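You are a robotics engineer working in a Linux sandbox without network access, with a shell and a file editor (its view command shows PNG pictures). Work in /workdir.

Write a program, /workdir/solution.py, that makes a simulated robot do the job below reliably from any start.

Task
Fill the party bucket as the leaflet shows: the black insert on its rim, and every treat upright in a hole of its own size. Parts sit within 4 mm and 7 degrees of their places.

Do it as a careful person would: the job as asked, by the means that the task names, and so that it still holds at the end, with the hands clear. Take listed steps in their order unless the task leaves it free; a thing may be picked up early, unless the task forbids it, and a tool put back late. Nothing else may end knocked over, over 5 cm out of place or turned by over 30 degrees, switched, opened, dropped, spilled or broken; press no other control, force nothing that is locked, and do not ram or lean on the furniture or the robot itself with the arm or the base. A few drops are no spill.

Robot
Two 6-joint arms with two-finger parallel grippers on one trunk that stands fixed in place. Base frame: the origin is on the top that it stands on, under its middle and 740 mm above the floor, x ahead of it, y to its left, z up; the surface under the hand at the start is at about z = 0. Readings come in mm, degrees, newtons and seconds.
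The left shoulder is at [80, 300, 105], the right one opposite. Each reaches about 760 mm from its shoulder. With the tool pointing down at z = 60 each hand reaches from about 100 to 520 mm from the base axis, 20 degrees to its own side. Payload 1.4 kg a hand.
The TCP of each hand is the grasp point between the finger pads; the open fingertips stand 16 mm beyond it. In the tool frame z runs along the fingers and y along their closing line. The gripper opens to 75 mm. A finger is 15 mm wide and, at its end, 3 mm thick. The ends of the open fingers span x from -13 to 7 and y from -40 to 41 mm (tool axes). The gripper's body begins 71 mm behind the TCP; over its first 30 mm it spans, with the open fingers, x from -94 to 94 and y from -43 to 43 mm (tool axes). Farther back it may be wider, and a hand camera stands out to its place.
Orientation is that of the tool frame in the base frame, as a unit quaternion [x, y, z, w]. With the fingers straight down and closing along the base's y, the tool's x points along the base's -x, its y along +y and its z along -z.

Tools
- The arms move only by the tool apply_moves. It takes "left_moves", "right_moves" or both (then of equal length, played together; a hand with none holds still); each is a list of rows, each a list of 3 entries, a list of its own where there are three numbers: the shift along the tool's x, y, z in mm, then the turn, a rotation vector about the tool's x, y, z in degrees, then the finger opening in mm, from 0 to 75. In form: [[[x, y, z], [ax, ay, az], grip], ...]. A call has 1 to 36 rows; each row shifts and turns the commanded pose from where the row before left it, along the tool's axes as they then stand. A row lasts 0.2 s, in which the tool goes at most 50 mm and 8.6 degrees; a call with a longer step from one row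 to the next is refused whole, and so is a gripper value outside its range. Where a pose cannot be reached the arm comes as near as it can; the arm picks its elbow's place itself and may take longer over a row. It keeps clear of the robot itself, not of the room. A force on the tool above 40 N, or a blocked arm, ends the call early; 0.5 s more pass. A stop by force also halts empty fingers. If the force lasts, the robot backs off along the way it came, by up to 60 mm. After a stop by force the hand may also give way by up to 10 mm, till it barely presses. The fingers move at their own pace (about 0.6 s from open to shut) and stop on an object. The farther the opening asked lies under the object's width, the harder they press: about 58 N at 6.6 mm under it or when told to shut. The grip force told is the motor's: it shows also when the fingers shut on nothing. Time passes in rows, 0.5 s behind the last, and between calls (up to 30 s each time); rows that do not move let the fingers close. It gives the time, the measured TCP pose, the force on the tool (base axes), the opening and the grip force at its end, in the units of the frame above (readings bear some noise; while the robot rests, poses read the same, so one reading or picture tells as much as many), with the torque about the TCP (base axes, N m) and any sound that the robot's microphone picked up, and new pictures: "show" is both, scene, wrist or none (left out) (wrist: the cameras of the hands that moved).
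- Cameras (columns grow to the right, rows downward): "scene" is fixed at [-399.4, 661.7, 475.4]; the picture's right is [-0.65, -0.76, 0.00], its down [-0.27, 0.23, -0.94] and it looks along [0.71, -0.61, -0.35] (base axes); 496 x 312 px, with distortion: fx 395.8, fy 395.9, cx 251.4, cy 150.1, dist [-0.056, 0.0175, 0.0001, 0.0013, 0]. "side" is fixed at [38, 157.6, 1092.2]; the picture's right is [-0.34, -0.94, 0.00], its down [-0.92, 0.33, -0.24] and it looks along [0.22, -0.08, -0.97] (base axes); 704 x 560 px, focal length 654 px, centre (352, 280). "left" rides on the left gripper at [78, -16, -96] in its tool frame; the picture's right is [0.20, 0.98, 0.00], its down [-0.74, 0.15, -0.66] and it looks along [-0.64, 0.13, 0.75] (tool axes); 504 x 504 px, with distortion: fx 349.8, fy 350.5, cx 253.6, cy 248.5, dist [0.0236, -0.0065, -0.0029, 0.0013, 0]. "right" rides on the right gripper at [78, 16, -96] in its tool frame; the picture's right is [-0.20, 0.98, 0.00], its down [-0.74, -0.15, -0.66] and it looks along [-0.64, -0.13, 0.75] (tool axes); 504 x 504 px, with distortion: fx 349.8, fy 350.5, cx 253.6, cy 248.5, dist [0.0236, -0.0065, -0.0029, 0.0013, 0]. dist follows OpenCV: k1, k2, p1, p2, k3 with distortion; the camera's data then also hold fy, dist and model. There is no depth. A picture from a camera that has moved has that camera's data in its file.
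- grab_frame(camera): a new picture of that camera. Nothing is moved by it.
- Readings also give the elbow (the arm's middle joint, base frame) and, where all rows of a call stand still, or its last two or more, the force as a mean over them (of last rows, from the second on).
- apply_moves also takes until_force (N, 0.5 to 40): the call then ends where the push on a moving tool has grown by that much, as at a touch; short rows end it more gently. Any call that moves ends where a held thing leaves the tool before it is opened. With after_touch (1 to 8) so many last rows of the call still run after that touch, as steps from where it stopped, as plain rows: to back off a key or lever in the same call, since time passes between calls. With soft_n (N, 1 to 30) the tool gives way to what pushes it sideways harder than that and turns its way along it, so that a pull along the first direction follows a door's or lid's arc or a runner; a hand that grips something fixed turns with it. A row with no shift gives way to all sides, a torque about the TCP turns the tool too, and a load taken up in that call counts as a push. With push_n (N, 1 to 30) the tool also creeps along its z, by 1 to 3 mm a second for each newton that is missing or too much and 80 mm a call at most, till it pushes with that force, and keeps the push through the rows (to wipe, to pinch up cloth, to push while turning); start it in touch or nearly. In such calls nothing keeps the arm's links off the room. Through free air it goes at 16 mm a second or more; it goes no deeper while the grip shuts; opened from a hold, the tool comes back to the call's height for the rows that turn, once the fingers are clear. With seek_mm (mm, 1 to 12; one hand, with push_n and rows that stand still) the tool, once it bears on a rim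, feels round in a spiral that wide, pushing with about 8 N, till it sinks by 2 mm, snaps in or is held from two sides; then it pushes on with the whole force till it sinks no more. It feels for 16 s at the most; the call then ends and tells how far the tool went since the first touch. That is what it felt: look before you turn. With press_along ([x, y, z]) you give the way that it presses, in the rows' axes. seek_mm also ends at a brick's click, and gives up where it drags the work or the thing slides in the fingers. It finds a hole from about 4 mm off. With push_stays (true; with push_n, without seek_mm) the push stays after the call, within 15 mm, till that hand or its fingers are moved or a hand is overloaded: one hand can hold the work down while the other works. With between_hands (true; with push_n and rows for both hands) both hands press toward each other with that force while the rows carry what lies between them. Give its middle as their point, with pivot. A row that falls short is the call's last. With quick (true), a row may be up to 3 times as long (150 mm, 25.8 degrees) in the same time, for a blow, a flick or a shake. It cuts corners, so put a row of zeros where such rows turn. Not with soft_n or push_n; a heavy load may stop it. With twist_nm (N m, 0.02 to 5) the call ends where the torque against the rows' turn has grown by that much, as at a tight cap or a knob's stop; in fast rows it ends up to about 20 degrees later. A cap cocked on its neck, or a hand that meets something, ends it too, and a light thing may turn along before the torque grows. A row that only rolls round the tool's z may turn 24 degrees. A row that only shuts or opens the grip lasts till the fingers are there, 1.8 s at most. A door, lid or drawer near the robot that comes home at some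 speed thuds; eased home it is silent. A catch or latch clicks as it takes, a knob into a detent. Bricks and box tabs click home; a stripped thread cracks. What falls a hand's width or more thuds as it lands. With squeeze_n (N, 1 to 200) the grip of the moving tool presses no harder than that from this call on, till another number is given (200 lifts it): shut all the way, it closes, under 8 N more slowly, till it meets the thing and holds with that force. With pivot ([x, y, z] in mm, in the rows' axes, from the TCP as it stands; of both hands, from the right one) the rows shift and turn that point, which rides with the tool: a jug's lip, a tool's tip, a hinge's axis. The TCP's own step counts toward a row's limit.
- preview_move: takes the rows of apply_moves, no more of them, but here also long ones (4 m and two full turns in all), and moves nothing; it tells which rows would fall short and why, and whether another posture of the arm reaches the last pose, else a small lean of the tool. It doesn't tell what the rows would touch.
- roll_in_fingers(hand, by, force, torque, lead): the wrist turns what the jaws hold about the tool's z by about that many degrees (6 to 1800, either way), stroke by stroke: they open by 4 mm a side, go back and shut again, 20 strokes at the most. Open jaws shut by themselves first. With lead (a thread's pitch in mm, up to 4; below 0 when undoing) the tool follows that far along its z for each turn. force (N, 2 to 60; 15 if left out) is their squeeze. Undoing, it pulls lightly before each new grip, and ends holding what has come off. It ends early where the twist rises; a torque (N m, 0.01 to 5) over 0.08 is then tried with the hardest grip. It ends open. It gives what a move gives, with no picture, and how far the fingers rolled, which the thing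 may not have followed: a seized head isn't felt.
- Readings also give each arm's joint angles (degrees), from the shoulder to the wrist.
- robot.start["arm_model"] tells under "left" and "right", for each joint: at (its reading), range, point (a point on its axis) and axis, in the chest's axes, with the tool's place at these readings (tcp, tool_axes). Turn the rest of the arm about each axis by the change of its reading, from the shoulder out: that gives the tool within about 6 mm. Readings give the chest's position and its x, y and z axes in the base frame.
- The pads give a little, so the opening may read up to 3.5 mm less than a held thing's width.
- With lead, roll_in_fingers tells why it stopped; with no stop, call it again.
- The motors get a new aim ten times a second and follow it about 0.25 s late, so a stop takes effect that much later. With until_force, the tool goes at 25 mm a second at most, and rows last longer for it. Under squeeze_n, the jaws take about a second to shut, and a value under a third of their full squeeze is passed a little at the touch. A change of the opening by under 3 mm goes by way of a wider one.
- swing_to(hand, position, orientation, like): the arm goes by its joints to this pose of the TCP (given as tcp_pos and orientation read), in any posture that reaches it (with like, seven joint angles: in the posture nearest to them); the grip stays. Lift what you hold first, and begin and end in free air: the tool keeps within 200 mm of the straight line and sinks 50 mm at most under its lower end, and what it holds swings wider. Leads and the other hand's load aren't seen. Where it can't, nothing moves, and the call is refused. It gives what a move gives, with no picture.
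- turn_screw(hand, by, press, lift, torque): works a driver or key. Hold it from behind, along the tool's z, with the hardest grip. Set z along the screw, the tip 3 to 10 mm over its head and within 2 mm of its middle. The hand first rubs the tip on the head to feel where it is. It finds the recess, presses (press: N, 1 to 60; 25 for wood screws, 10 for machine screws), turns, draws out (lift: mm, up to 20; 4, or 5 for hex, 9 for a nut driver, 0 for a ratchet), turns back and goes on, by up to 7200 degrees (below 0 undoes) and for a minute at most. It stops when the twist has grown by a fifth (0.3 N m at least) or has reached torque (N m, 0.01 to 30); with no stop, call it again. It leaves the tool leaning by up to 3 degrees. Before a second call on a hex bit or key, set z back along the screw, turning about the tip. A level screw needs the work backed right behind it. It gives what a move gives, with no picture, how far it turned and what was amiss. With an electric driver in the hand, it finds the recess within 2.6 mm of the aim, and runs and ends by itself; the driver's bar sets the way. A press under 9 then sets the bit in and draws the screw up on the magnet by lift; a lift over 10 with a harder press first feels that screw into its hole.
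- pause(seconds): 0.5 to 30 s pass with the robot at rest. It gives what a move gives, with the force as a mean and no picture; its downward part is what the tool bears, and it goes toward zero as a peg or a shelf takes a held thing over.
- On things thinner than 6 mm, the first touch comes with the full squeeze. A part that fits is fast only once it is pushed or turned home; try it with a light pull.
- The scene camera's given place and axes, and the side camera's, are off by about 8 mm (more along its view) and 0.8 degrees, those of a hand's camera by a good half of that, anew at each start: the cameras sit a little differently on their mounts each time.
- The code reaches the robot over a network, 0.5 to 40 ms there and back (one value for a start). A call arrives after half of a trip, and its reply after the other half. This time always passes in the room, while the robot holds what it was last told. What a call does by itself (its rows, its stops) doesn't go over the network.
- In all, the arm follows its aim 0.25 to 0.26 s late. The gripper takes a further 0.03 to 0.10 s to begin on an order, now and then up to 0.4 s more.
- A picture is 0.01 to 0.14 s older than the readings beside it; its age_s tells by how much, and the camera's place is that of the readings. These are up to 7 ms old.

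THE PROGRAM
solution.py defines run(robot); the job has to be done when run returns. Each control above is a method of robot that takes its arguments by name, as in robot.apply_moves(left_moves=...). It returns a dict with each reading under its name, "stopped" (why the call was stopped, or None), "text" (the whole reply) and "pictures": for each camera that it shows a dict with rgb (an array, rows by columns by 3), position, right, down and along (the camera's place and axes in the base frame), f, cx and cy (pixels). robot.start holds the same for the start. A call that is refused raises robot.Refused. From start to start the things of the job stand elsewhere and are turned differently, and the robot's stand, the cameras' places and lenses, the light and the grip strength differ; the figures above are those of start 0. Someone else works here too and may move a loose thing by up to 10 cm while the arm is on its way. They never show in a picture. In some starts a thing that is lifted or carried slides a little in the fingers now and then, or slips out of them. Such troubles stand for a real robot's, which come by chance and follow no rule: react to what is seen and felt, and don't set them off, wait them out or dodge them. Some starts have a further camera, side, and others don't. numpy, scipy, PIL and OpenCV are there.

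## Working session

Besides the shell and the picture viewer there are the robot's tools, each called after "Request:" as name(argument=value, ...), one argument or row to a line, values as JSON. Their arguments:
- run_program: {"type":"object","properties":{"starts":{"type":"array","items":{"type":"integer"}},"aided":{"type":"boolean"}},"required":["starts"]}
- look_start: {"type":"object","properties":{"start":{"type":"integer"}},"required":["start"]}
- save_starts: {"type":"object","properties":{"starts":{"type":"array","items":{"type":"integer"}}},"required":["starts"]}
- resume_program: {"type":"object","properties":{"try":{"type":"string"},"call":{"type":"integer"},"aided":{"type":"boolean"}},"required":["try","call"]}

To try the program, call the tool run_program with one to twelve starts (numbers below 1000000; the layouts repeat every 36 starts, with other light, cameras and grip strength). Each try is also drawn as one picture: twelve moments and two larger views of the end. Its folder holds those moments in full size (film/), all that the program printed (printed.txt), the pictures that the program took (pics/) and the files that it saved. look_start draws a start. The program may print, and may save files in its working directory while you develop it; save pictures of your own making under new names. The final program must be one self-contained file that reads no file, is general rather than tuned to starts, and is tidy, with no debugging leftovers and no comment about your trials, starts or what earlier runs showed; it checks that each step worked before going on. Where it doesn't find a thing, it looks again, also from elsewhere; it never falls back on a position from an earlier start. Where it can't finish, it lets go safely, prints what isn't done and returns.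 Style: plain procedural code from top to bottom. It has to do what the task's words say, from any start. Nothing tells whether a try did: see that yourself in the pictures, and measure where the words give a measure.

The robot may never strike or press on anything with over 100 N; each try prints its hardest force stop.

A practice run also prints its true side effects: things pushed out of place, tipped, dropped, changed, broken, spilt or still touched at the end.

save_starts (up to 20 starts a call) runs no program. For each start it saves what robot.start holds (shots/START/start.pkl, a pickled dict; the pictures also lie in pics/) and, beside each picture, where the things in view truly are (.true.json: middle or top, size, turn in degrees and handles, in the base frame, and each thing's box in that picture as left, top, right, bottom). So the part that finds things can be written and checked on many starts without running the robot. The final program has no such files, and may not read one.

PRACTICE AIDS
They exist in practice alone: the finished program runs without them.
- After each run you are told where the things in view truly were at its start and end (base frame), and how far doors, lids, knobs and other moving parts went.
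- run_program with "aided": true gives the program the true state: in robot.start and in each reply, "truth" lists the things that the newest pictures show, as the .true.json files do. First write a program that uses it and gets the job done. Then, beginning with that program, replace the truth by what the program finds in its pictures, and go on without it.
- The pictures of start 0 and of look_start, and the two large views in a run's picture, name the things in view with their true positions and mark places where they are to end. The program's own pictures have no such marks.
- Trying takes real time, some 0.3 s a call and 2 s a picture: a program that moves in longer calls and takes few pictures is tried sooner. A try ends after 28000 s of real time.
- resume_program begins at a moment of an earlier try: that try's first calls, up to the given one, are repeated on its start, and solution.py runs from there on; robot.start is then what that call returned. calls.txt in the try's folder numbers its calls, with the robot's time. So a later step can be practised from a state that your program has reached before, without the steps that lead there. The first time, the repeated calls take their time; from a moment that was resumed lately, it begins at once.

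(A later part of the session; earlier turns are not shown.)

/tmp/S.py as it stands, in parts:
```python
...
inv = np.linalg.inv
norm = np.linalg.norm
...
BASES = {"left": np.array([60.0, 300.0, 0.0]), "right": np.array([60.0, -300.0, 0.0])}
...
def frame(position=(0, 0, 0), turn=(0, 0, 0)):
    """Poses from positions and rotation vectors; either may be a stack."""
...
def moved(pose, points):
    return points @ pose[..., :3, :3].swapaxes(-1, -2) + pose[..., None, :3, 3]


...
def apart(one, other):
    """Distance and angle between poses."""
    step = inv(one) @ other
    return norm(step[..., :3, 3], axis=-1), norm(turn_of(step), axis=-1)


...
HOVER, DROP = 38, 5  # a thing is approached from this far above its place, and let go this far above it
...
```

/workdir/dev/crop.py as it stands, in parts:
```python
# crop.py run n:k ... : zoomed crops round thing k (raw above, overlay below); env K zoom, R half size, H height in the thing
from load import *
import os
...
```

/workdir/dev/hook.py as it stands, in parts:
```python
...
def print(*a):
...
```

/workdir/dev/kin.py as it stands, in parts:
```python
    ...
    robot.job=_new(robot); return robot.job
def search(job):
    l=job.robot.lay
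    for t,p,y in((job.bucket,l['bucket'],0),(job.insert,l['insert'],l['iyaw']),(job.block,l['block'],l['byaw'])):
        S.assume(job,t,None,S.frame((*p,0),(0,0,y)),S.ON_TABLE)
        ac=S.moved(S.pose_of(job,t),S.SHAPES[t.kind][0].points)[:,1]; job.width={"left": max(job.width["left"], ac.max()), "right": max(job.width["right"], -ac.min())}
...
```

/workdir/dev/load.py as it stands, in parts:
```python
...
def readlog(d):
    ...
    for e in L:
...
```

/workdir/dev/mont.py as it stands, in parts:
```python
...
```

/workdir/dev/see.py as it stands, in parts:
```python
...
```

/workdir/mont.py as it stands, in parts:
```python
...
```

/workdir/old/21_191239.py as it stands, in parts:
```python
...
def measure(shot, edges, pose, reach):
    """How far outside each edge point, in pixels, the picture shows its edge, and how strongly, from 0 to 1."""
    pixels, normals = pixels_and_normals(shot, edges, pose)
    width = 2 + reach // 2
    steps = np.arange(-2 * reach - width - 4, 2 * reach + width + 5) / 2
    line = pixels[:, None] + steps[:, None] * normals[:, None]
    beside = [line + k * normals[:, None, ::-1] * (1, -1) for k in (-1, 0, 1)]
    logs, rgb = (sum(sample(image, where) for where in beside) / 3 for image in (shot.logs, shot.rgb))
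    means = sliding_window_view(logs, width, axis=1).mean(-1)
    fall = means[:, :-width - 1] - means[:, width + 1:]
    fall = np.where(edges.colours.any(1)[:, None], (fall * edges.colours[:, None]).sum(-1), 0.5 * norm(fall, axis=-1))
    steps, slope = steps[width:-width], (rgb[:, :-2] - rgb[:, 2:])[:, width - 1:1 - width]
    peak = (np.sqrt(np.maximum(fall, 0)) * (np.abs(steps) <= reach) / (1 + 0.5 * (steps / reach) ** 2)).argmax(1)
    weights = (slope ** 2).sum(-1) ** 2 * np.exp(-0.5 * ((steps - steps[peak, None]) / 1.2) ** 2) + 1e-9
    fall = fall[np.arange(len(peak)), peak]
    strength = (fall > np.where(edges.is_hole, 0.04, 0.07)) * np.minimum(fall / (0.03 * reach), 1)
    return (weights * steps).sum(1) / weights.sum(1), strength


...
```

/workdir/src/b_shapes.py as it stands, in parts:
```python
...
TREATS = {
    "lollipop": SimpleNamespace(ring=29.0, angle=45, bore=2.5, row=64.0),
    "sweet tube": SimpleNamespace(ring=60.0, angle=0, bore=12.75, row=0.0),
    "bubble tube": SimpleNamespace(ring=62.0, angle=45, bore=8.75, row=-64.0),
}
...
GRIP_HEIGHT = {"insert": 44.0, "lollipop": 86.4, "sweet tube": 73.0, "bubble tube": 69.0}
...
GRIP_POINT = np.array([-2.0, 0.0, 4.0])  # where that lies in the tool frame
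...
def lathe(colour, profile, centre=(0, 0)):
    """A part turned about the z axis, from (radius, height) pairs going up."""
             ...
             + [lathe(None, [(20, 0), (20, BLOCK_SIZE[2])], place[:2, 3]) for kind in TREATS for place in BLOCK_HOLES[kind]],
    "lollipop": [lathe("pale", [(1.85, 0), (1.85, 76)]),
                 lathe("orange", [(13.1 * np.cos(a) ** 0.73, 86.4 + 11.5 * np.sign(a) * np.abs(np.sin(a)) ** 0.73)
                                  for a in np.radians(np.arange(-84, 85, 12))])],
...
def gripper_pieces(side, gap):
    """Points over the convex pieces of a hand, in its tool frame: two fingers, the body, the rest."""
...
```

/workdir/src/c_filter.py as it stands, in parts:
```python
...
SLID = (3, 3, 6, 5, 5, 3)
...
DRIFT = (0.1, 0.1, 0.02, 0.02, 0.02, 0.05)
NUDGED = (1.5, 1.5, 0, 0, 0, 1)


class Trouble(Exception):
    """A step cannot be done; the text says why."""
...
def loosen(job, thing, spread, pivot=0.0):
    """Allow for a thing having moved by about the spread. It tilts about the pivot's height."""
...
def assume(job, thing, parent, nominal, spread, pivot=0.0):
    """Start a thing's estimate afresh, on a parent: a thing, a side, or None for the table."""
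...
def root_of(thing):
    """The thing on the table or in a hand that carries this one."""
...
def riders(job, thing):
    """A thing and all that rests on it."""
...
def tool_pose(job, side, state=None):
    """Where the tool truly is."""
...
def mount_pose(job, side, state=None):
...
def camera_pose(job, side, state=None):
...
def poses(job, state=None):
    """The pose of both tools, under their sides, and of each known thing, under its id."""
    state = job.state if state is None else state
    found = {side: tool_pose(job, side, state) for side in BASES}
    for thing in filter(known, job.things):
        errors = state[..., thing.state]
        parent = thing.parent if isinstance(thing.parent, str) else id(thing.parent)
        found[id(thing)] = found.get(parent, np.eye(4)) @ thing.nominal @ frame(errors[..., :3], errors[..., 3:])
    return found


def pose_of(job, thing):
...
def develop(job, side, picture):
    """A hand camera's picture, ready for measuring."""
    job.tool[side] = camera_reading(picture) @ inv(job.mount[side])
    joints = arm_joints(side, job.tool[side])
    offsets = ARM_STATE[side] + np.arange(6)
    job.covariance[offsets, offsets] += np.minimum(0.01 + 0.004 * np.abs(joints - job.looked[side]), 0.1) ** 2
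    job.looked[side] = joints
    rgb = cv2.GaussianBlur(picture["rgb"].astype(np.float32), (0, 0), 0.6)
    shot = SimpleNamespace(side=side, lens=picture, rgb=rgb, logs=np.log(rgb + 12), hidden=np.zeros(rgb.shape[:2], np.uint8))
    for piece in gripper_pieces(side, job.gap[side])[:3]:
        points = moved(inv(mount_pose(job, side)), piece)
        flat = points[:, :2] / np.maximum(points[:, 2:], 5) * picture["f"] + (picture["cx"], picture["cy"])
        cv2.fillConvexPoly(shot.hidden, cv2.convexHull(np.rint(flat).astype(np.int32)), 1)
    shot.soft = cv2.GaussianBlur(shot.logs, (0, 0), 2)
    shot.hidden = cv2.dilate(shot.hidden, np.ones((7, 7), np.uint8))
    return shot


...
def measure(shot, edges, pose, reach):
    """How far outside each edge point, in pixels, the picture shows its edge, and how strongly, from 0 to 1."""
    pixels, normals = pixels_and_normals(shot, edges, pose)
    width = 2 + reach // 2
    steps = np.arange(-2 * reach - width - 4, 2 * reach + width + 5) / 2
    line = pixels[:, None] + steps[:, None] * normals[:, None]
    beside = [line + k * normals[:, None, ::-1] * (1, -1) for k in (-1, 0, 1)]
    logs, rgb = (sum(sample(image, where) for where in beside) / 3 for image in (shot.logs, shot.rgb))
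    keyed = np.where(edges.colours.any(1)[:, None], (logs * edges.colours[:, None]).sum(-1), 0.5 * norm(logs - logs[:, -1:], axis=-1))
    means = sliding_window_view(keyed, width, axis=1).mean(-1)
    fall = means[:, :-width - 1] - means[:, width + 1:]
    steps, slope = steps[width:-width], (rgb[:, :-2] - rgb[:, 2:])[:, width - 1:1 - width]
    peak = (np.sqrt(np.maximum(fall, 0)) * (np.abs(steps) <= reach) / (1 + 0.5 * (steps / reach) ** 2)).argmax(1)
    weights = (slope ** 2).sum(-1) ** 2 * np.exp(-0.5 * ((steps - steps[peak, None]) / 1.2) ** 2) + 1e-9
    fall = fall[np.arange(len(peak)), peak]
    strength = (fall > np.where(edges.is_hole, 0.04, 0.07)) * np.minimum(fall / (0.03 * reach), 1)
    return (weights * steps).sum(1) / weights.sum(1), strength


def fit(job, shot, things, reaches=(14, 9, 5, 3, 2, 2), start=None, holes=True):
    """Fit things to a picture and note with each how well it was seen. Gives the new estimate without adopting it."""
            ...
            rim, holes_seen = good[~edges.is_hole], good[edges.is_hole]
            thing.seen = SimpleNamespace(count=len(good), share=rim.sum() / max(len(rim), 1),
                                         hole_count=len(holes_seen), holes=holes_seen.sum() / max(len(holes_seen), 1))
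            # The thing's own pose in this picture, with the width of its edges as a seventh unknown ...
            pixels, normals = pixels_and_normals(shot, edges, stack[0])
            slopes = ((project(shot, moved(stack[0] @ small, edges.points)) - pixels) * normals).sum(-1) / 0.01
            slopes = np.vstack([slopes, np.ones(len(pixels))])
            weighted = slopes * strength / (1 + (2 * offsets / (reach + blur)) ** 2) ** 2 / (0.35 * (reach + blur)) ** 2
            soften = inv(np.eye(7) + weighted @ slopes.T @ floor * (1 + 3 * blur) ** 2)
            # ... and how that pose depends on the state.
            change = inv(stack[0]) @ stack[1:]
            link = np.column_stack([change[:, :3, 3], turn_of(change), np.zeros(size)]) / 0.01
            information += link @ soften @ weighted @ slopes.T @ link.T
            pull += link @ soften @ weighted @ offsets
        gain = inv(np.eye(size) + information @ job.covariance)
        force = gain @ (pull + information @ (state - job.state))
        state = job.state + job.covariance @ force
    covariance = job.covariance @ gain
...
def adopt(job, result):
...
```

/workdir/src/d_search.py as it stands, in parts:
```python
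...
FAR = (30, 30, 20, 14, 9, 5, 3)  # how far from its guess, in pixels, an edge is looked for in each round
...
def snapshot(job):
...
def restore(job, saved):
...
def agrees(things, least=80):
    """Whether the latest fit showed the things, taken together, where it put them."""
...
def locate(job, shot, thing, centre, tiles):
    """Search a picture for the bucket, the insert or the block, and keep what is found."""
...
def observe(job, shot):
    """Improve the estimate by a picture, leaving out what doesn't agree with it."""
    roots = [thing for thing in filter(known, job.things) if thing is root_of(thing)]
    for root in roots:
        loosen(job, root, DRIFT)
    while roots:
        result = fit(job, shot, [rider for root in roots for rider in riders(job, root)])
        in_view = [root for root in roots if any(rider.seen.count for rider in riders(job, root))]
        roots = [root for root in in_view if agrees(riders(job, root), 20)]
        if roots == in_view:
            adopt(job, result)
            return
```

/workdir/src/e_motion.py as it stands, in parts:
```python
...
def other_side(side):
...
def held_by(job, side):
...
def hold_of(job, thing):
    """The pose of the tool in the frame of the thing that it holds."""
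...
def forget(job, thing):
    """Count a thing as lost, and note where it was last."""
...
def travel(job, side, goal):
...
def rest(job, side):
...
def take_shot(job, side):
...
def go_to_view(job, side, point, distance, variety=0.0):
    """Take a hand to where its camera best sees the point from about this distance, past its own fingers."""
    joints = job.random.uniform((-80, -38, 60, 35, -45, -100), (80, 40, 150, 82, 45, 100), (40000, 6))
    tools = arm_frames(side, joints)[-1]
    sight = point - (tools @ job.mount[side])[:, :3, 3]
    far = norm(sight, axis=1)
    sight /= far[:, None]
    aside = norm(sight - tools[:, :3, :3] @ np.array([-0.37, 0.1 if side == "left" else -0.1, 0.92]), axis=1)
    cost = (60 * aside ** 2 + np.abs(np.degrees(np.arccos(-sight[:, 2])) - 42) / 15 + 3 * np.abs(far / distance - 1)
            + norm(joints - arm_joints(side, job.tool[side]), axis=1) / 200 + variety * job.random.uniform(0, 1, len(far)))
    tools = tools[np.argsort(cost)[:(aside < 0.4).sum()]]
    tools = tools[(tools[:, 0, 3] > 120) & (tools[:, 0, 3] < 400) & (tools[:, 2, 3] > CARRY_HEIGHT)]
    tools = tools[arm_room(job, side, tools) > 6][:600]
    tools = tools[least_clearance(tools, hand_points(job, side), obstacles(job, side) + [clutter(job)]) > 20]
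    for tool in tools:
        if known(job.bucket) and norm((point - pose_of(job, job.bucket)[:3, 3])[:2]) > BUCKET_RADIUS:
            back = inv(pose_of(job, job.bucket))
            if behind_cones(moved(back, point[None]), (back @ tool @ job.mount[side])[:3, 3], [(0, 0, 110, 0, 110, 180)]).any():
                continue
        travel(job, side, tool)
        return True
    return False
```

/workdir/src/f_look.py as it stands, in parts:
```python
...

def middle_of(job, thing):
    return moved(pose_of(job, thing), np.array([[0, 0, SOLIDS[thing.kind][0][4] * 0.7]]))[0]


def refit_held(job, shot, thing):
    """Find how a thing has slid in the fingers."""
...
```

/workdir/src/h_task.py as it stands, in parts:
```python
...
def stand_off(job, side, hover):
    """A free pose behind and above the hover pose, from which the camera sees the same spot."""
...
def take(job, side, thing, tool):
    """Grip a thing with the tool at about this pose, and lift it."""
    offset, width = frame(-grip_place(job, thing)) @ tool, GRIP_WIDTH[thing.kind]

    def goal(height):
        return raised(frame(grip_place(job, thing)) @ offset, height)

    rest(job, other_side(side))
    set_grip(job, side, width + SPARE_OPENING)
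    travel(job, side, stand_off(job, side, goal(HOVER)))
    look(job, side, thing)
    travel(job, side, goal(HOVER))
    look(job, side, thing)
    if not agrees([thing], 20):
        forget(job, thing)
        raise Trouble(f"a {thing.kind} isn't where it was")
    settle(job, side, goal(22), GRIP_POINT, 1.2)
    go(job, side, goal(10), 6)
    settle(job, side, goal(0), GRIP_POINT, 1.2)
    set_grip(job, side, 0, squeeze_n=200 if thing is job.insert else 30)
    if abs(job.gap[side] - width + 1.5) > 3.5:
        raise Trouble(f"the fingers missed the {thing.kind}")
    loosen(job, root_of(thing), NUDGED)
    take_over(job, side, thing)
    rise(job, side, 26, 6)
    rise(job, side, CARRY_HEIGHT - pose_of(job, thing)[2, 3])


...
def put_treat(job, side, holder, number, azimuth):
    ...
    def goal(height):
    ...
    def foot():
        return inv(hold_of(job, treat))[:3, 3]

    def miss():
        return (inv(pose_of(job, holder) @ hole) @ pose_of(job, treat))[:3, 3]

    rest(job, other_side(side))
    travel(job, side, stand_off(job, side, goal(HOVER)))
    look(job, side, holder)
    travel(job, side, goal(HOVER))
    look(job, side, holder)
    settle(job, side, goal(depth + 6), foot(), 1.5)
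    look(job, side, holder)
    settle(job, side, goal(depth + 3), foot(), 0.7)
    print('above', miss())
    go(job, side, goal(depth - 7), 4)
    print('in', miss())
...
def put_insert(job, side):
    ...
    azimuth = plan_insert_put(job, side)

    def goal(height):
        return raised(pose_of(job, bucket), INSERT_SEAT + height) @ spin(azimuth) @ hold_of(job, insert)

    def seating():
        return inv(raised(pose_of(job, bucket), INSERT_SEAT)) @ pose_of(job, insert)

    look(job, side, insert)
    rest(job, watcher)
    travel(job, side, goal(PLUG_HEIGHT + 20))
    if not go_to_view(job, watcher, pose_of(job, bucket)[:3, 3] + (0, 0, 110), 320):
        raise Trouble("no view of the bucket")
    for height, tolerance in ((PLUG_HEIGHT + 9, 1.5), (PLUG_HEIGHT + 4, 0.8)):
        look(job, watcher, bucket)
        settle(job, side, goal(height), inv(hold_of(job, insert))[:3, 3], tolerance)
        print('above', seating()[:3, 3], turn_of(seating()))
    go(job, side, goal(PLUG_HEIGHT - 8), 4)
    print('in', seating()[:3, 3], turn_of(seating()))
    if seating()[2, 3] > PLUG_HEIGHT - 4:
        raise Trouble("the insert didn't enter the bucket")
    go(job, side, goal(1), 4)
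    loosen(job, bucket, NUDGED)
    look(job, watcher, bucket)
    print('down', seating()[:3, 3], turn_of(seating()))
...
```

View /tmp/v.png

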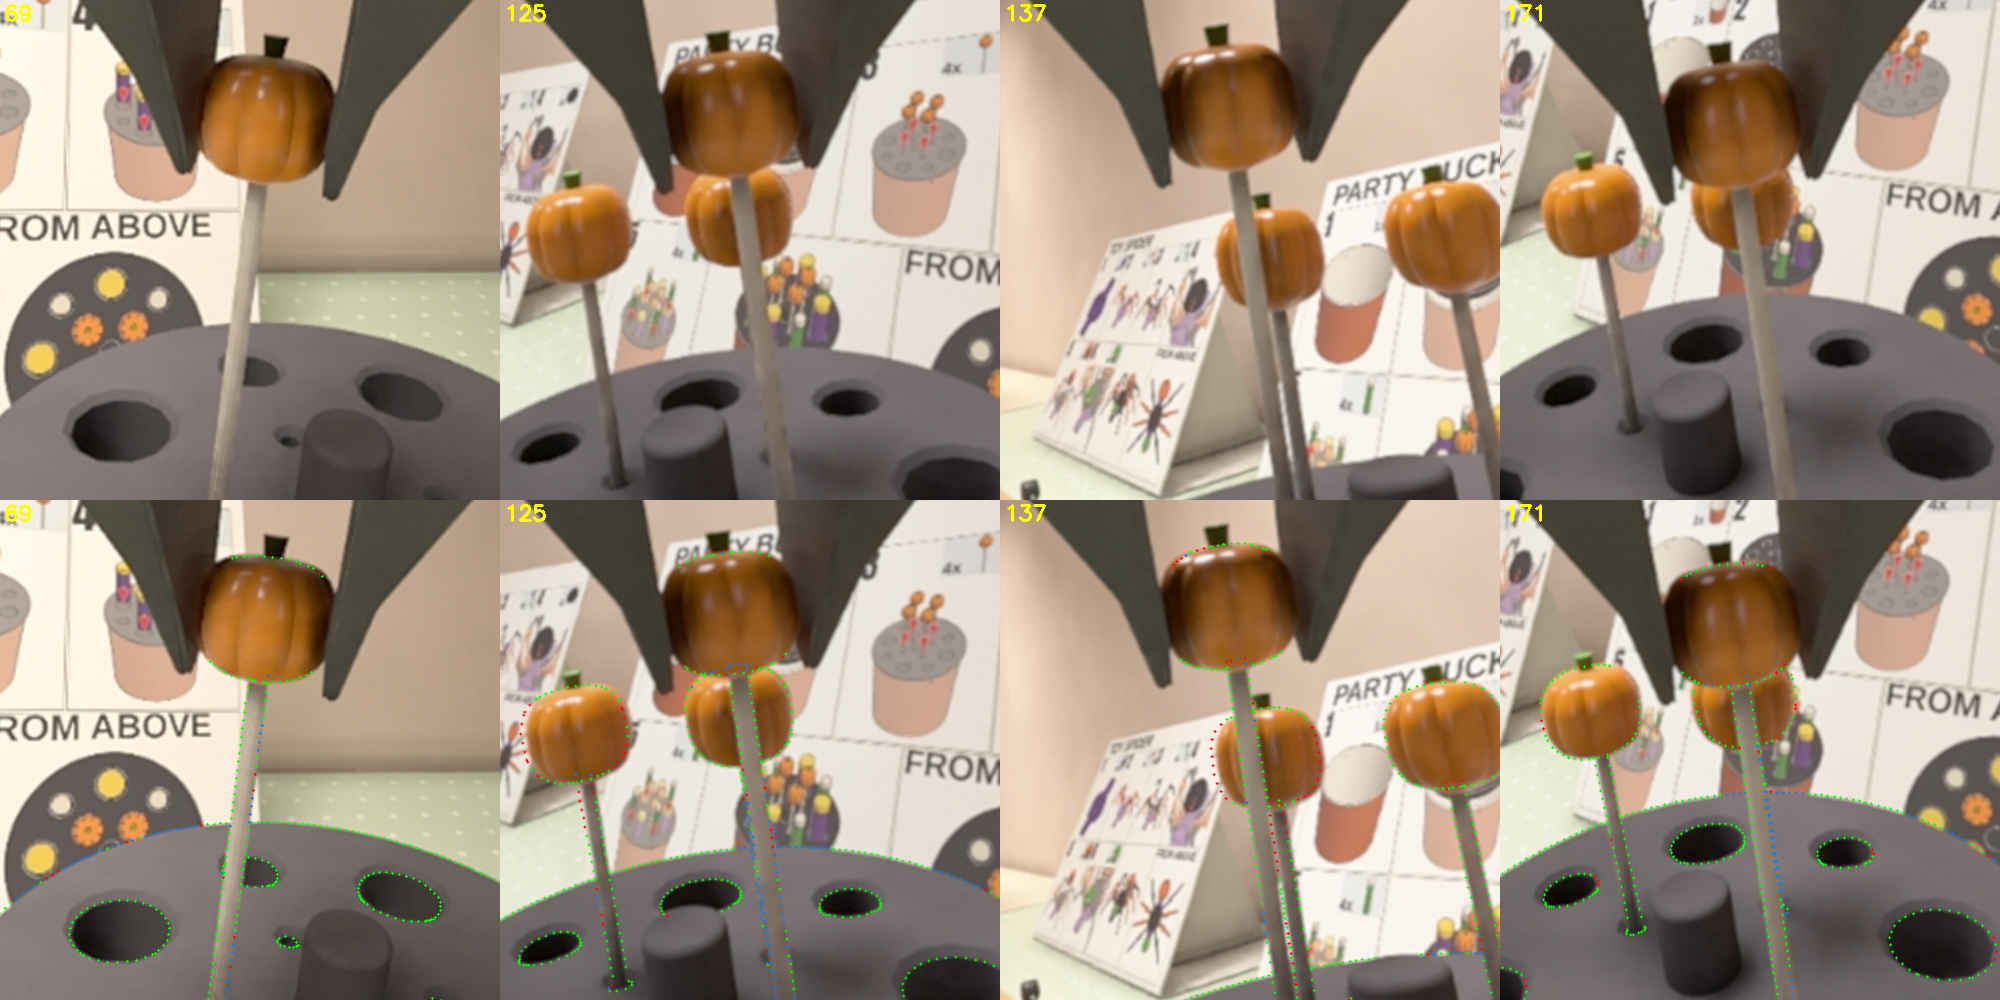

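```bash
cd /workdir/dev; export OMP_NUM_THREADS=1 OPENBLAS_NUM_THREADS=1; K=3 R=80 H=.15 python3 crop.py 015_start0 69:4 125:6 137:6 171:6
```

```text
69 lol123:0.80 s=4.6
125 lol127:0.54 s=2.2
137 lol130:0.71 s=2.6
171 lol117:0.72 s=4.6
```

View /tmp/v.png

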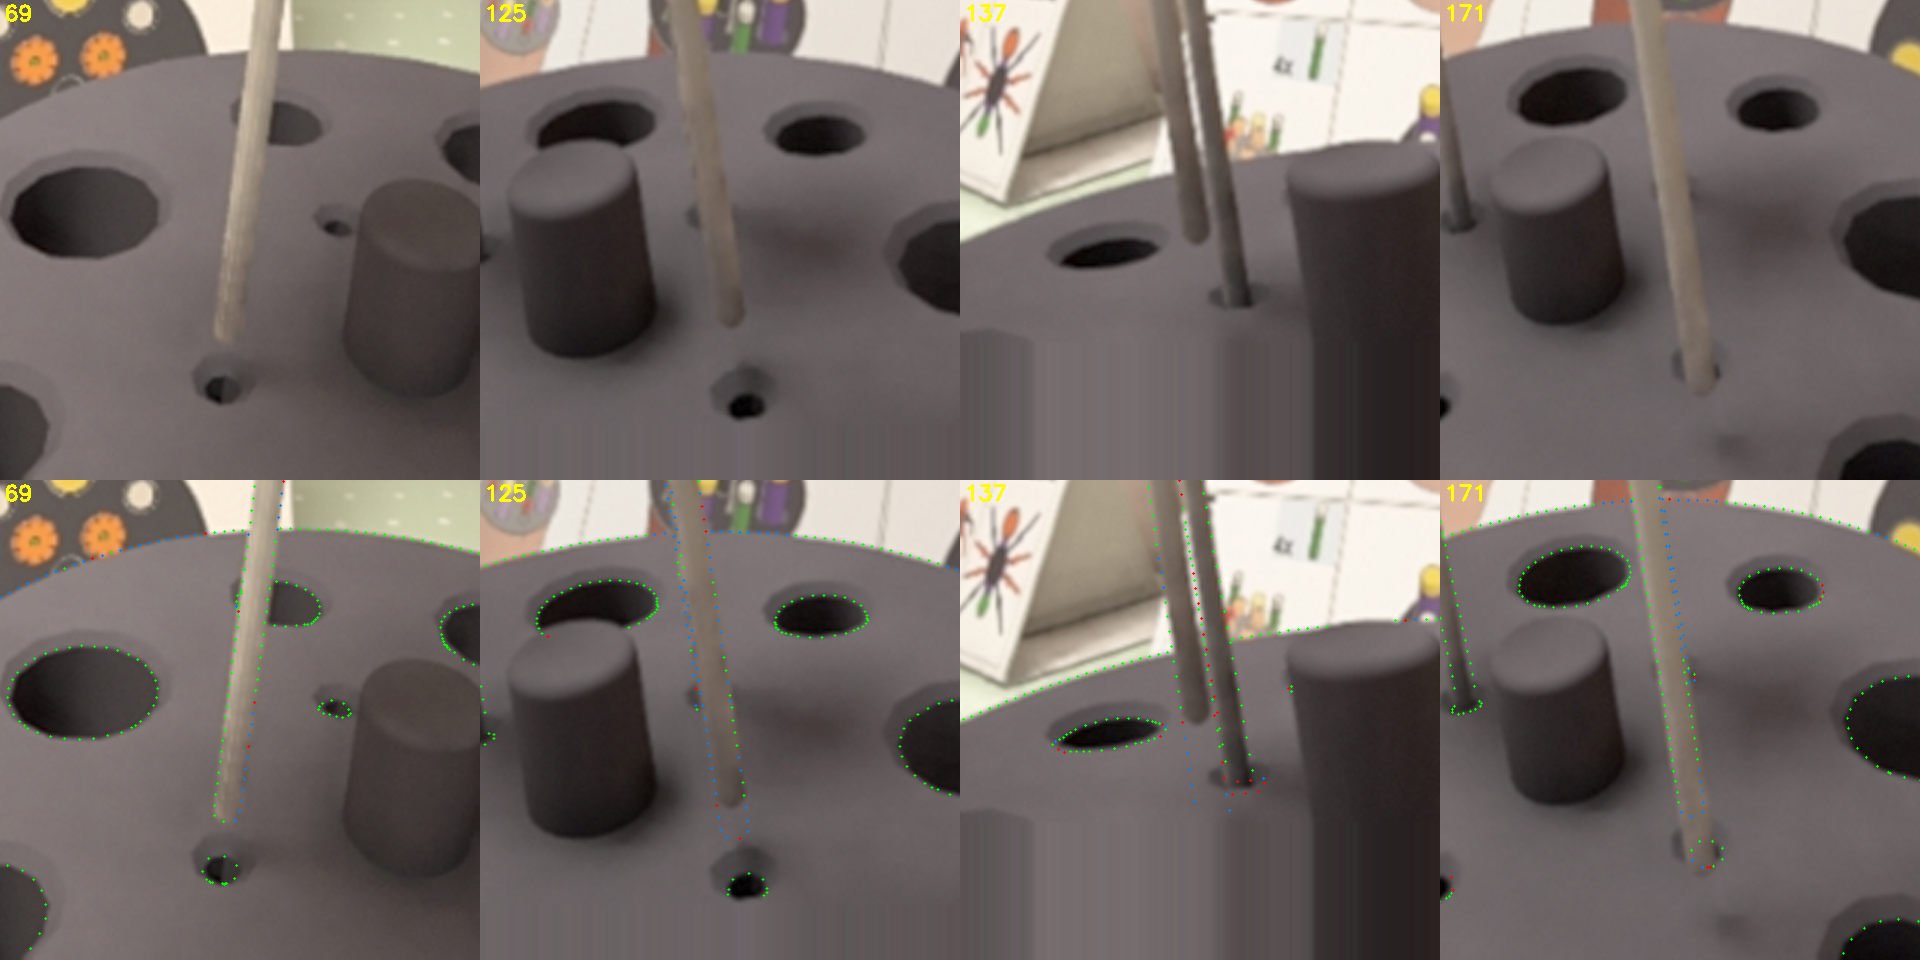

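```bash
cd /workdir; export OMP_NUM_THREADS=1 OPENBLAS_NUM_THREADS=1; python3 - <<'EOF'
def sub(p,*pairs):
    s=open(p).read()
    for a,b in zip(pairs[::2],pairs[1::2]):
        assert a in s,(p,a); s=s.replace(a,b)
    open(p,'w').write(s)
sub('src/b_shapes.py','''[lathe("pale", [(1.85, 0), (1.85, 76)]),
''','''[lathe("pale", [(1.85, 0.5), (1.85, 76)]), lathe("pale", [(1.6, 0), (1.85, 0.5)]),
''')
sub('src/c_filter.py','''    for piece in gripper_pieces(side, job.gap[side])[:3]:
        points = moved(inv(mount_pose(job, side)), piece)
        flat = points[:, :2] / np.maximum(points[:, 2:], 5) * picture["f"] + (picture["cx"], picture["cy"])
        cv2.fillConvexPoly(shot.hidden, cv2.convexHull(np.rint(flat).astype(np.int32)), 1)
''','''    for hand in BASES:
        for piece in gripper_pieces(hand, job.gap[hand])[:3 if hand == side else 4]:
            points = moved(inv(camera_pose(job, side)) @ tool_pose(job, hand), piece)
            if hand == side or points[:, 2].min() > 5:
                flat = points[:, :2] / np.maximum(points[:, 2:], 5) * picture["f"] + (picture["cx"], picture["cy"])
                cv2.fillConvexPoly(shot.hidden, cv2.convexHull(np.rint(flat).astype(np.int32)), 1)
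''','''    keyed = np.where(edges.colours.any(1)[:, None], (logs * edges.colours[:, None]).sum(-1), 0.5 * norm(logs - logs[:, -1:], axis=-1))
    means = sliding_window_view(keyed, width, axis=1).mean(-1)
    fall = means[:, :-width - 1] - means[:, width + 1:]
''','''    means = sliding_window_view(logs, width, axis=1).mean(-1)
    change = means[:, :-width - 1] - means[:, width + 1:]
    fall = np.where(edges.colours.any(1)[:, None], (change * edges.colours[:, None]).sum(-1), 0.7 * norm(change, axis=-1))
''','''            soften = inv(np.eye(7) + weighted @ slopes.T @ floor * (1 + 3 * blur) ** 2)
''','''            soften = inv(np.eye(7) + weighted @ slopes.T @ floor * ROUGHNESS.get(thing.kind, 1) ** 2)
''','''NUDGED = (1.5, 1.5, 0, 0, 0, 1)
''','''WOBBLE = (0.1, 0.1, 0.05, 0.3, 0.3, 0)
CREEP = (0.3, 0.1, 0.5, 0.3, 0.8, 0.3)
NUDGED = (1.5, 1.5, 0, 0, 0, 1)
ROUGHNESS = {"bucket": 7, "block": 2, "lollipop": 3, "sweet tube": 2, "bubble tube": 2}  # how loosely a shape follows its thing
''')
sub('src/d_search.py','''    for root in roots:
        loosen(job, root, DRIFT)
''','''    for thing in filter(known, job.things):
        if thing.parent in ("left", "right"):
            loosen(job, thing, CREEP, GRIP_HEIGHT[thing.kind])
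        else:
            loosen(job, thing, WOBBLE if thing.kind in TREATS else DRIFT)
''')
sub('src/e_motion.py','''    tools = tools[np.argsort(cost)[:(aside < 0.4).sum()]]
''','''    if held_by(job, other_side(side)) is not None:  # look across the other camera's line of sight
        cost += 5 * (sight @ (camera_pose(job, other_side(side))[:3, 2] * (1, 1, 0))) ** 2
    tools = tools[np.argsort(cost)[:(aside < 0.4).sum()]]
''')
s=open('src/f_look.py').read()
a=s.index('def middle_of('); b=s.index('def search(job)')
s=s[:a]+'''def refit_held(job, shots, thing):
    """Find how a thing has slid in the fingers."""
    side, nominal, saved, results = thing.parent, inv(hold_of(job, thing)), snapshot(job), []
    for angle in (0, -8, 8, -16, 16, -25, 25, -35, 35):
        assume(job, thing, side, frame(GRIP_POINT, (0, angle, 0)) @ frame(-GRIP_POINT) @ nominal, SLID, GRIP_HEIGHT[thing.kind])
        counts, shares = [], []
        for shot in shots:
            adopt(job, fit(job, shot, [thing], FAR + (2, 2)))
            counts.append(thing.seen.count + 1)
            shares.append(thing.seen.share)
        results.append((np.average(shares, weights=counts) - abs(angle) / 500, snapshot(job)))
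        restore(job, saved)
    share, best = max(results, key=lambda result: result[0])
    if share < 0.5:
        raise Trouble(f"the {thing.kind} isn't seen in the fingers")
    restore(job, best)


def look(job, thing, *sides):
    """Take pictures with these hands and make sure by them of where a thing is, and of what the hands hold."""
    shots, root = [take_shot(job, side) for side in sides], root_of(thing)
    in_place, slid = root.parent is not None, []
    for shot in shots:
        observe(job, shot)
        in_place |= agrees(riders(job, root), 60)
        slid += [held for held in job.things if held.parent in ("left", "right") and held.seen.count > 30 and not agrees([held], 30)]
    if not in_place:
        before = pose_of(job, root)
        if not any(locate(job, shot, root, before[:3, 3], 3) for shot in shots):
            forget(job, root)
            raise Trouble(f"the {root.kind} isn't where it was")
        if apart(before, pose_of(job, root))[0] > 12:
            raise Trouble(f"the {root.kind} has been moved")
    if slid:
        refit_held(job, shots, slid[0])


'''+s[b:]
open('src/f_look.py','w').write(s)
sub('src/h_task.py','look(job, side, thing)','look(job, thing, side)','look(job, side, insert)','look(job, insert, side)',
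'''    look(job, watcher, bucket)
    look(job, side, bucket)
''','''    look(job, bucket, watcher, side)
''','look(job, watcher, bucket)','look(job, bucket, watcher)',
'''    rest(job, other_side(side))
    travel(job, side, stand_off(job, side, goal(HOVER)))
    look(job, side, holder)
    travel(job, side, goal(HOVER))
    look(job, side, holder)
''','''    watcher = other_side(side)
    rest(job, watcher)
    travel(job, side, stand_off(job, side, goal(HOVER)))
    look(job, holder, side)
    travel(job, side, goal(HOVER))
    eyes = [watcher, side] if go_to_view(job, watcher, pose_of(job, treat)[:3, 3], 260) else [side]
    look(job, holder, *eyes)
''','look(job, side, holder)','look(job, holder, *eyes)')
EOF
sh build.sh; cd dev; python3 kin.py 0 17
```

```text
0 12 calls 267 rows 1300 stops 3 slow 3.4 cpu 46 li25 ll30 rl40 ll35 ll40 ls35 ls30 ls25 rs40 lb35 rb35 lb25 lb40
17 12 calls 275 rows 1442 stops 4 slow 6.1 cpu 47 ri25 rl30 rl35 rl50 rl35 rs25 rs35 rs25 rs50 rb25 rb35 rb50 rb45
```

Request:
run_program(
  starts=[0],
  aided=true,
)

```text
start 0: the program ran to its end; ended at 231 s after 141 calls; force stops 0; side effects: party lolly is still touched; picture: runs/016_start0/film.png
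truly, at the start (base frame, mm): party bucket middle [310.0, 128.0, 72.0], turned 179.0 degrees; treat insert middle [261.0, 354.0, 25.0], turned -80.0 degrees; sweet tube middle [325.0, -22.0, 45.0], turned 46.0 degrees; sweet tube middle [313.0, -79.0, 45.0], turned 83.0 degrees; sweet tube middle [302.0, -136.0, 45.0], turned 120.0 degrees; sweet tube middle [290.0, -192.0, 45.0], turned 157.0 degrees; bubble tube middle [262.0, -9.0, 43.0], turned -102.0 degrees; bubble tube middle [251.0, -66.0, 43.0], turned -65.0 degrees; bubble tube middle [239.0, -123.0, 43.0], turned -28.0 degrees; bubble tube middle [227.0, -180.0, 43.0], turned 9.0 degrees; pumpkin lollipop middle [387.0, -36.0, 54.0], turned -166.0 degrees; pumpkin lollipop middle [377.0, -93.0, 54.0], turned -129.0 degrees; pumpkin lollipop middle [366.0, -149.0, 54.0], turned -92.0 degrees; pumpkin lollipop middle [355.0, -205.0, 54.0], turned -55.0 degrees; ball of twine middle [271.0, -342.0, 36.0], turned -78.0 degrees; leaflet middle [581.0, 288.0, 133.0], turned -86.0 degrees
truly, at the end (base frame, mm): party bucket middle [310.0, 128.0, 72.0], turned 179.0 degrees; treat insert middle [309.0, 128.0, 144.0], turned -130.0 degrees; sweet tube middle [325.0, -22.0, 45.0], turned 46.0 degrees; sweet tube middle [313.0, -79.0, 45.0], turned 83.0 degrees; sweet tube middle [302.0, -136.0, 45.0], turned 120.0 degrees; sweet tube middle [290.0, -192.0, 45.0], turned 157.0 degrees; bubble tube middle [262.0, -9.0, 43.0], turned -102.0 degrees; bubble tube middle [251.0, -66.0, 43.0], turned -65.0 degrees; bubble tube middle [239.0, -123.0, 43.0], turned -28.0 degrees; bubble tube middle [227.0, -180.0, 43.0], turned 9.0 degrees; pumpkin lollipop middle [309.0, 300.0, 340.0], turned -135.0 degrees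; pumpkin lollipop middle [306.0, 157.0, 173.0], turned -112.0 degrees; pumpkin lollipop middle [366.0, -149.0, 54.0], turned -92.0 degrees; pumpkin lollipop middle [355.0, -205.0, 54.0], turned -55.0 degrees; ball of twine middle [271.0, -342.0, 36.0], turned -78.0 degrees; treat block middle [307.0, -107.0, 13.0], turned -102.0 degrees
```

```bash
cd /workdir; sed -n '/take left lollipop/,$p' runs/016_start0/dbg.txt | cut -c1-200 | head -90
```

```text
[41] t=73 take left lollipop1 (array([374.34, -89.89,  93.51]), 'lean', 35, array([-51.,  29.,  79.,  37.,   1.,   2.]))
  [45] l fit blo103:0.99 s=4.3
  [47] l fit blo108:0.97 s=5.3
[56] t=95 put_treat left insert 1 232.5
  [58] l fit ins277:0.84/1.00 blo27:1.00 lol124:0.94 s=4.8
  [62] r fit buc92:0.86 ins302:1.00/1.00 blo30:0.87 lol42:0.93 s=3.0
  [62] l fit ins302:0.83/0.99 blo16:1.00 lol129:0.95 s=1.8
  [65] r fit buc92:0.87 ins299:1.00/1.00 blo30:0.97 lol38:0.84 s=1.5
  [65] l fit ins350:0.78/0.99 blo16:0.94 lol127:0.84 s=4.5
above [-0.34 -0.42 25.37]
in [-0.01 -0.33 16.39]
  [74] r fit buc91:0.86 ins288:1.00/1.00 blo30:0.87 lol18:0.83 s=0.7
  [74] r fit buc91:0.86 ins288:1.00/1.00 blo30:0.87 s=0.7
  [74] l fit ins428:0.84/0.96 blo8:1.00 lol103:0.92 s=2.2
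down [ 0.06 -0.25  5.54]
  [78] r fit buc90:0.90 ins294:0.99/0.99 blo30:0.83 s=1.5
  [78] l fit ins258:0.83/0.99 blo19:1.00 s=1.5
seated [-0.12 -0.53 -0.16 -0.63  0.39  0.  ] namespace(count=101, share=np.float64(0.9801980198019802), hole_count=0, holes=np.float64(0.0))
[78] t=123 take left lollipop0 (array([386.75, -34.32,  93.58]), 'lean', 30, array([-48.,  27.,  81.,  44.,  10.,  18.]))
  [81] l fit buc38:0.00 ins70:0.86/1.00 blo106:1.00 s=2.3
  [83] l fit blo94:0.98 s=2.0
[93] t=144 put_treat left insert 0 322.5
  [96] l fit ins211:0.86/0.99 blo27:1.00 lol93:0.74 s=3.1
  [100] r fit buc80:0.79 ins227:1.00/1.00 blo27:0.96 lol43:0.16 s=2.2
  [100] r fit buc80:0.79 ins226:1.00/1.00 blo27:0.96 s=1.8
  [100] l fit ins202:0.83/0.99 blo23:0.96 lol101:0.68 s=3.3
  [100] r fit lol41:0.83 s=1.0
  [100] l fit lol74:0.34 s=1.6
  [100] r fit lol48:0.27 s=1.5
  [100] l fit lol114:0.57 s=2.9
  [100] r fit lol39:0.41 s=2.1
  [100] l fit lol76:0.43 s=1.3
  [100] r fit lol44:0.36 s=0.7
  [100] l fit lol94:0.65 s=1.2
  [100] r fit lol42:0.26 s=0.7
  [100] l fit lol121:0.45 s=0.8
  [100] r fit lol44:0.25 s=0.6
  [100] l fit lol106:0.58 s=2.1
  [100] r fit lol43:0.23 s=1.6
  [100] l fit lol119:0.39 s=1.9
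  [100] r fit lol43:0.19 s=2.4
  [100] l fit lol99:0.11 s=1.6
  [100] r fit lol44:0.25 s=1.2
  [100] l fit lol93:0.26 s=1.3
  [101] STOP None ['left hand out of reach, approached as far as the arm can: row 4 (row 4: joint 4 at its end (1 is at the shoulder); short by 0.0 mm and 5.0 degrees)']
  [102] STOP None ['left hand out of reach, approached as far as the arm can: row 1 (row 1: joint 4 at its end (1 is at the shoulder); short by 2.0 mm and 3.0 degrees)']
  [103] STOP None ['left hand out of reach, approached as far as the arm can: row 1 (row 1: joint 4 at its end (1 is at the shoulder); short by 3.0 mm and 6.0 degrees)']
  [104] STOP None ['left hand out of reach, approached as far as the arm can: row 1 (row 1: joint 4 at its end (1 is at the shoulder); short by 4.0 mm and 5.0 degrees)']
  [105] STOP None ['left hand out of reach, approached as far as the arm can: row 1 (row 1: joint 4 at its end (1 is at the shoulder); short by 4.0 mm and 5.0 degrees)']
  [106] STOP None ['left hand out of reach, approached as far as the arm can: row 1 (row 1: joint 4 at its end (1 is at the shoulder); short by 5.0 mm and 5.0 degrees)']
  [108] r fit buc79:0.78 ins230:0.99/0.99 blo26:0.96 lol44:0.07 s=2.3
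  [108] r fit buc79:0.78 ins230:0.99/0.99 blo26:0.96 s=2.3
  [108] l fit ins258:0.89/0.90 blo31:1.00 lol107:0.77 s=2.8
  [108] r fit lol44:0.30 s=1.4
  [108] l fit lol81:0.35 s=1.2
  [108] r fit lol43:0.30 s=0.8
  [108] l fit lol90:0.32 s=1.1
  [108] r fit lol43:0.37 s=1.6
  [108] l fit lol103:0.67 s=2.0
  [108] r fit lol42:0.29 s=1.0
  [108] l fit lol94:0.30 s=0.6
  [108] r fit lol32:0.88 s=0.8
  [108] l fit lol82:0.48 s=0.6
  [108] r fit lol47:0.43 s=2.6
  [108] l fit lol68:0.49 s=1.4
  [108] r fit lol30:0.53 s=0.5
  [108] l fit lol103:0.62 s=1.1
  [108] r fit lol48:0.40 s=2.6
  [108] l fit lol68:0.40 s=2.0
  [108] r fit lol40:0.30 s=1.1
  [108] l fit lol114:0.50 s=0.8
above [ 0.36 -1.71 26.23]
in [ 0.27 -1.26 21.48]
the lollipop didn't enter its hole
[116] t=174 put_treat left block 0 75.0
  [120] l fit blo88:0.97 lol117:0.56 s=2.8
no free way for the left hand
[121] t=188 put_treat left block 0 75.0
  [123] l fit blo90:0.96 lol115:0.60 s=1.7
no free way for the left hand
[124] t=201 put_treat left insert 0 322.5
  [127] l fit ins226:0.87/0.96 blo29:1.00 lol117:0.59 s=2.4
  [131] r fit buc97:0.88 ins299:1.00/0.99 blo50:0.98 lol42:0.29 s=2.8
  [131] r fit buc97:0.88 ins298:0.99/0.99 blo50:0.98 s=2.6
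  [131] l fit ins228:0.88/0.94 blo28:1.00 lol103:0.82 s=2.3
  [131] r fit lol38:0.89 s=1.1
  [131] l fit lol81:0.38 s=0.5
  [131] r fit lol43:0.21 s=1.2
  [131] l fit lol102:0.56 s=1.4
  [131] r fit lol36:0.33 s=1.9
```

```bash
cd /workdir/dev; export OMP_NUM_THREADS=1 OPENBLAS_NUM_THREADS=1; cat > tr.py <<'EOF'
# tr.py run from to name : truth of named things per call
from load import *
L=readlog(sys.argv[1]); last=None
for e in L[int(sys.argv[2]):int(sys.argv[3])+1]:
    s='left' if 'left_moves' in e['kw'] else 'right'; r=e['r']
    tr=[(tuple(int(v) for v in t['centre']),t['tilt']) for t in r.get('truth',[]) if any(n in t['name'] for n in sys.argv[4:])]
    print(e['n'],'%.1f'%r['t'],s[0],e['by'][-3],r[s+'_finger_gap'],r[s+'_wrist_force'],[t for t in tr if last is None or t not in last]); last=tr
EOF
python3 tr.py 016_start0 88 101 lolli; K=1.3 python3 see.py 016_start0 96 99p 100p
```

```text
88 138.0 l take 33.7 [0.2, 0.4, 0.9] [((387, -36, 54), 2), ((306, 157, 173), 0), ((366, -149, 54), 2), ((355, -205, 54), 2)]
89 138.9 l settle 33.7 [-2.9, 3.7, -1.7] [((389, -34, 54), 2)]
90 139.6 l settle 33.7 [2.6, -2.7, 1.8] []
91 141.2 l take 25.5 [0.9, 0.0, 0.6] [((389, -35, 54), 2)]
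92 142.7 l rise 25.5 [0.1, 1.2, -1.1] [((388, -34, 75), 2)]
93 144.2 l rise 25.5 [0.6, -0.5, 0.7] [((388, -35, 145), 2)]
94 147.0 l travel 25.5 [0.8, -2.0, 1.2] [((353, 79, 241), 4)]
95 148.0 l travel 25.5 [0.8, -1.8, 2.0] [((340, 131, 211), 3)]
96 148.7 l look 25.5 [0.7, -0.7, 0.3] []
97 149.9 l travel 25.5 [1.5, -0.8, 2.6] [((339, 132, 210), 1)]
98 153.5 r travel 75.0 [-1.1, -1.6, -1.5] [((339, 132, 209), 0)]
99 154.2 r look 75.0 [-0.8, -1.2, -1.8] []
100 155.0 l look 25.5 [0.2, 0.6, 0.3] [((338, 132, 209), 0)]
101 159.4 l settle 25.5 [-1.1, 0.2, -1.2] [((329, 133, 204), 13)]
96 ins211:0.86/0.99 blo27:1.00 lol93:0.73 lol73:0.85 lol30:0.83 swe8:1.00 swe12:0.92 s=3.1
```

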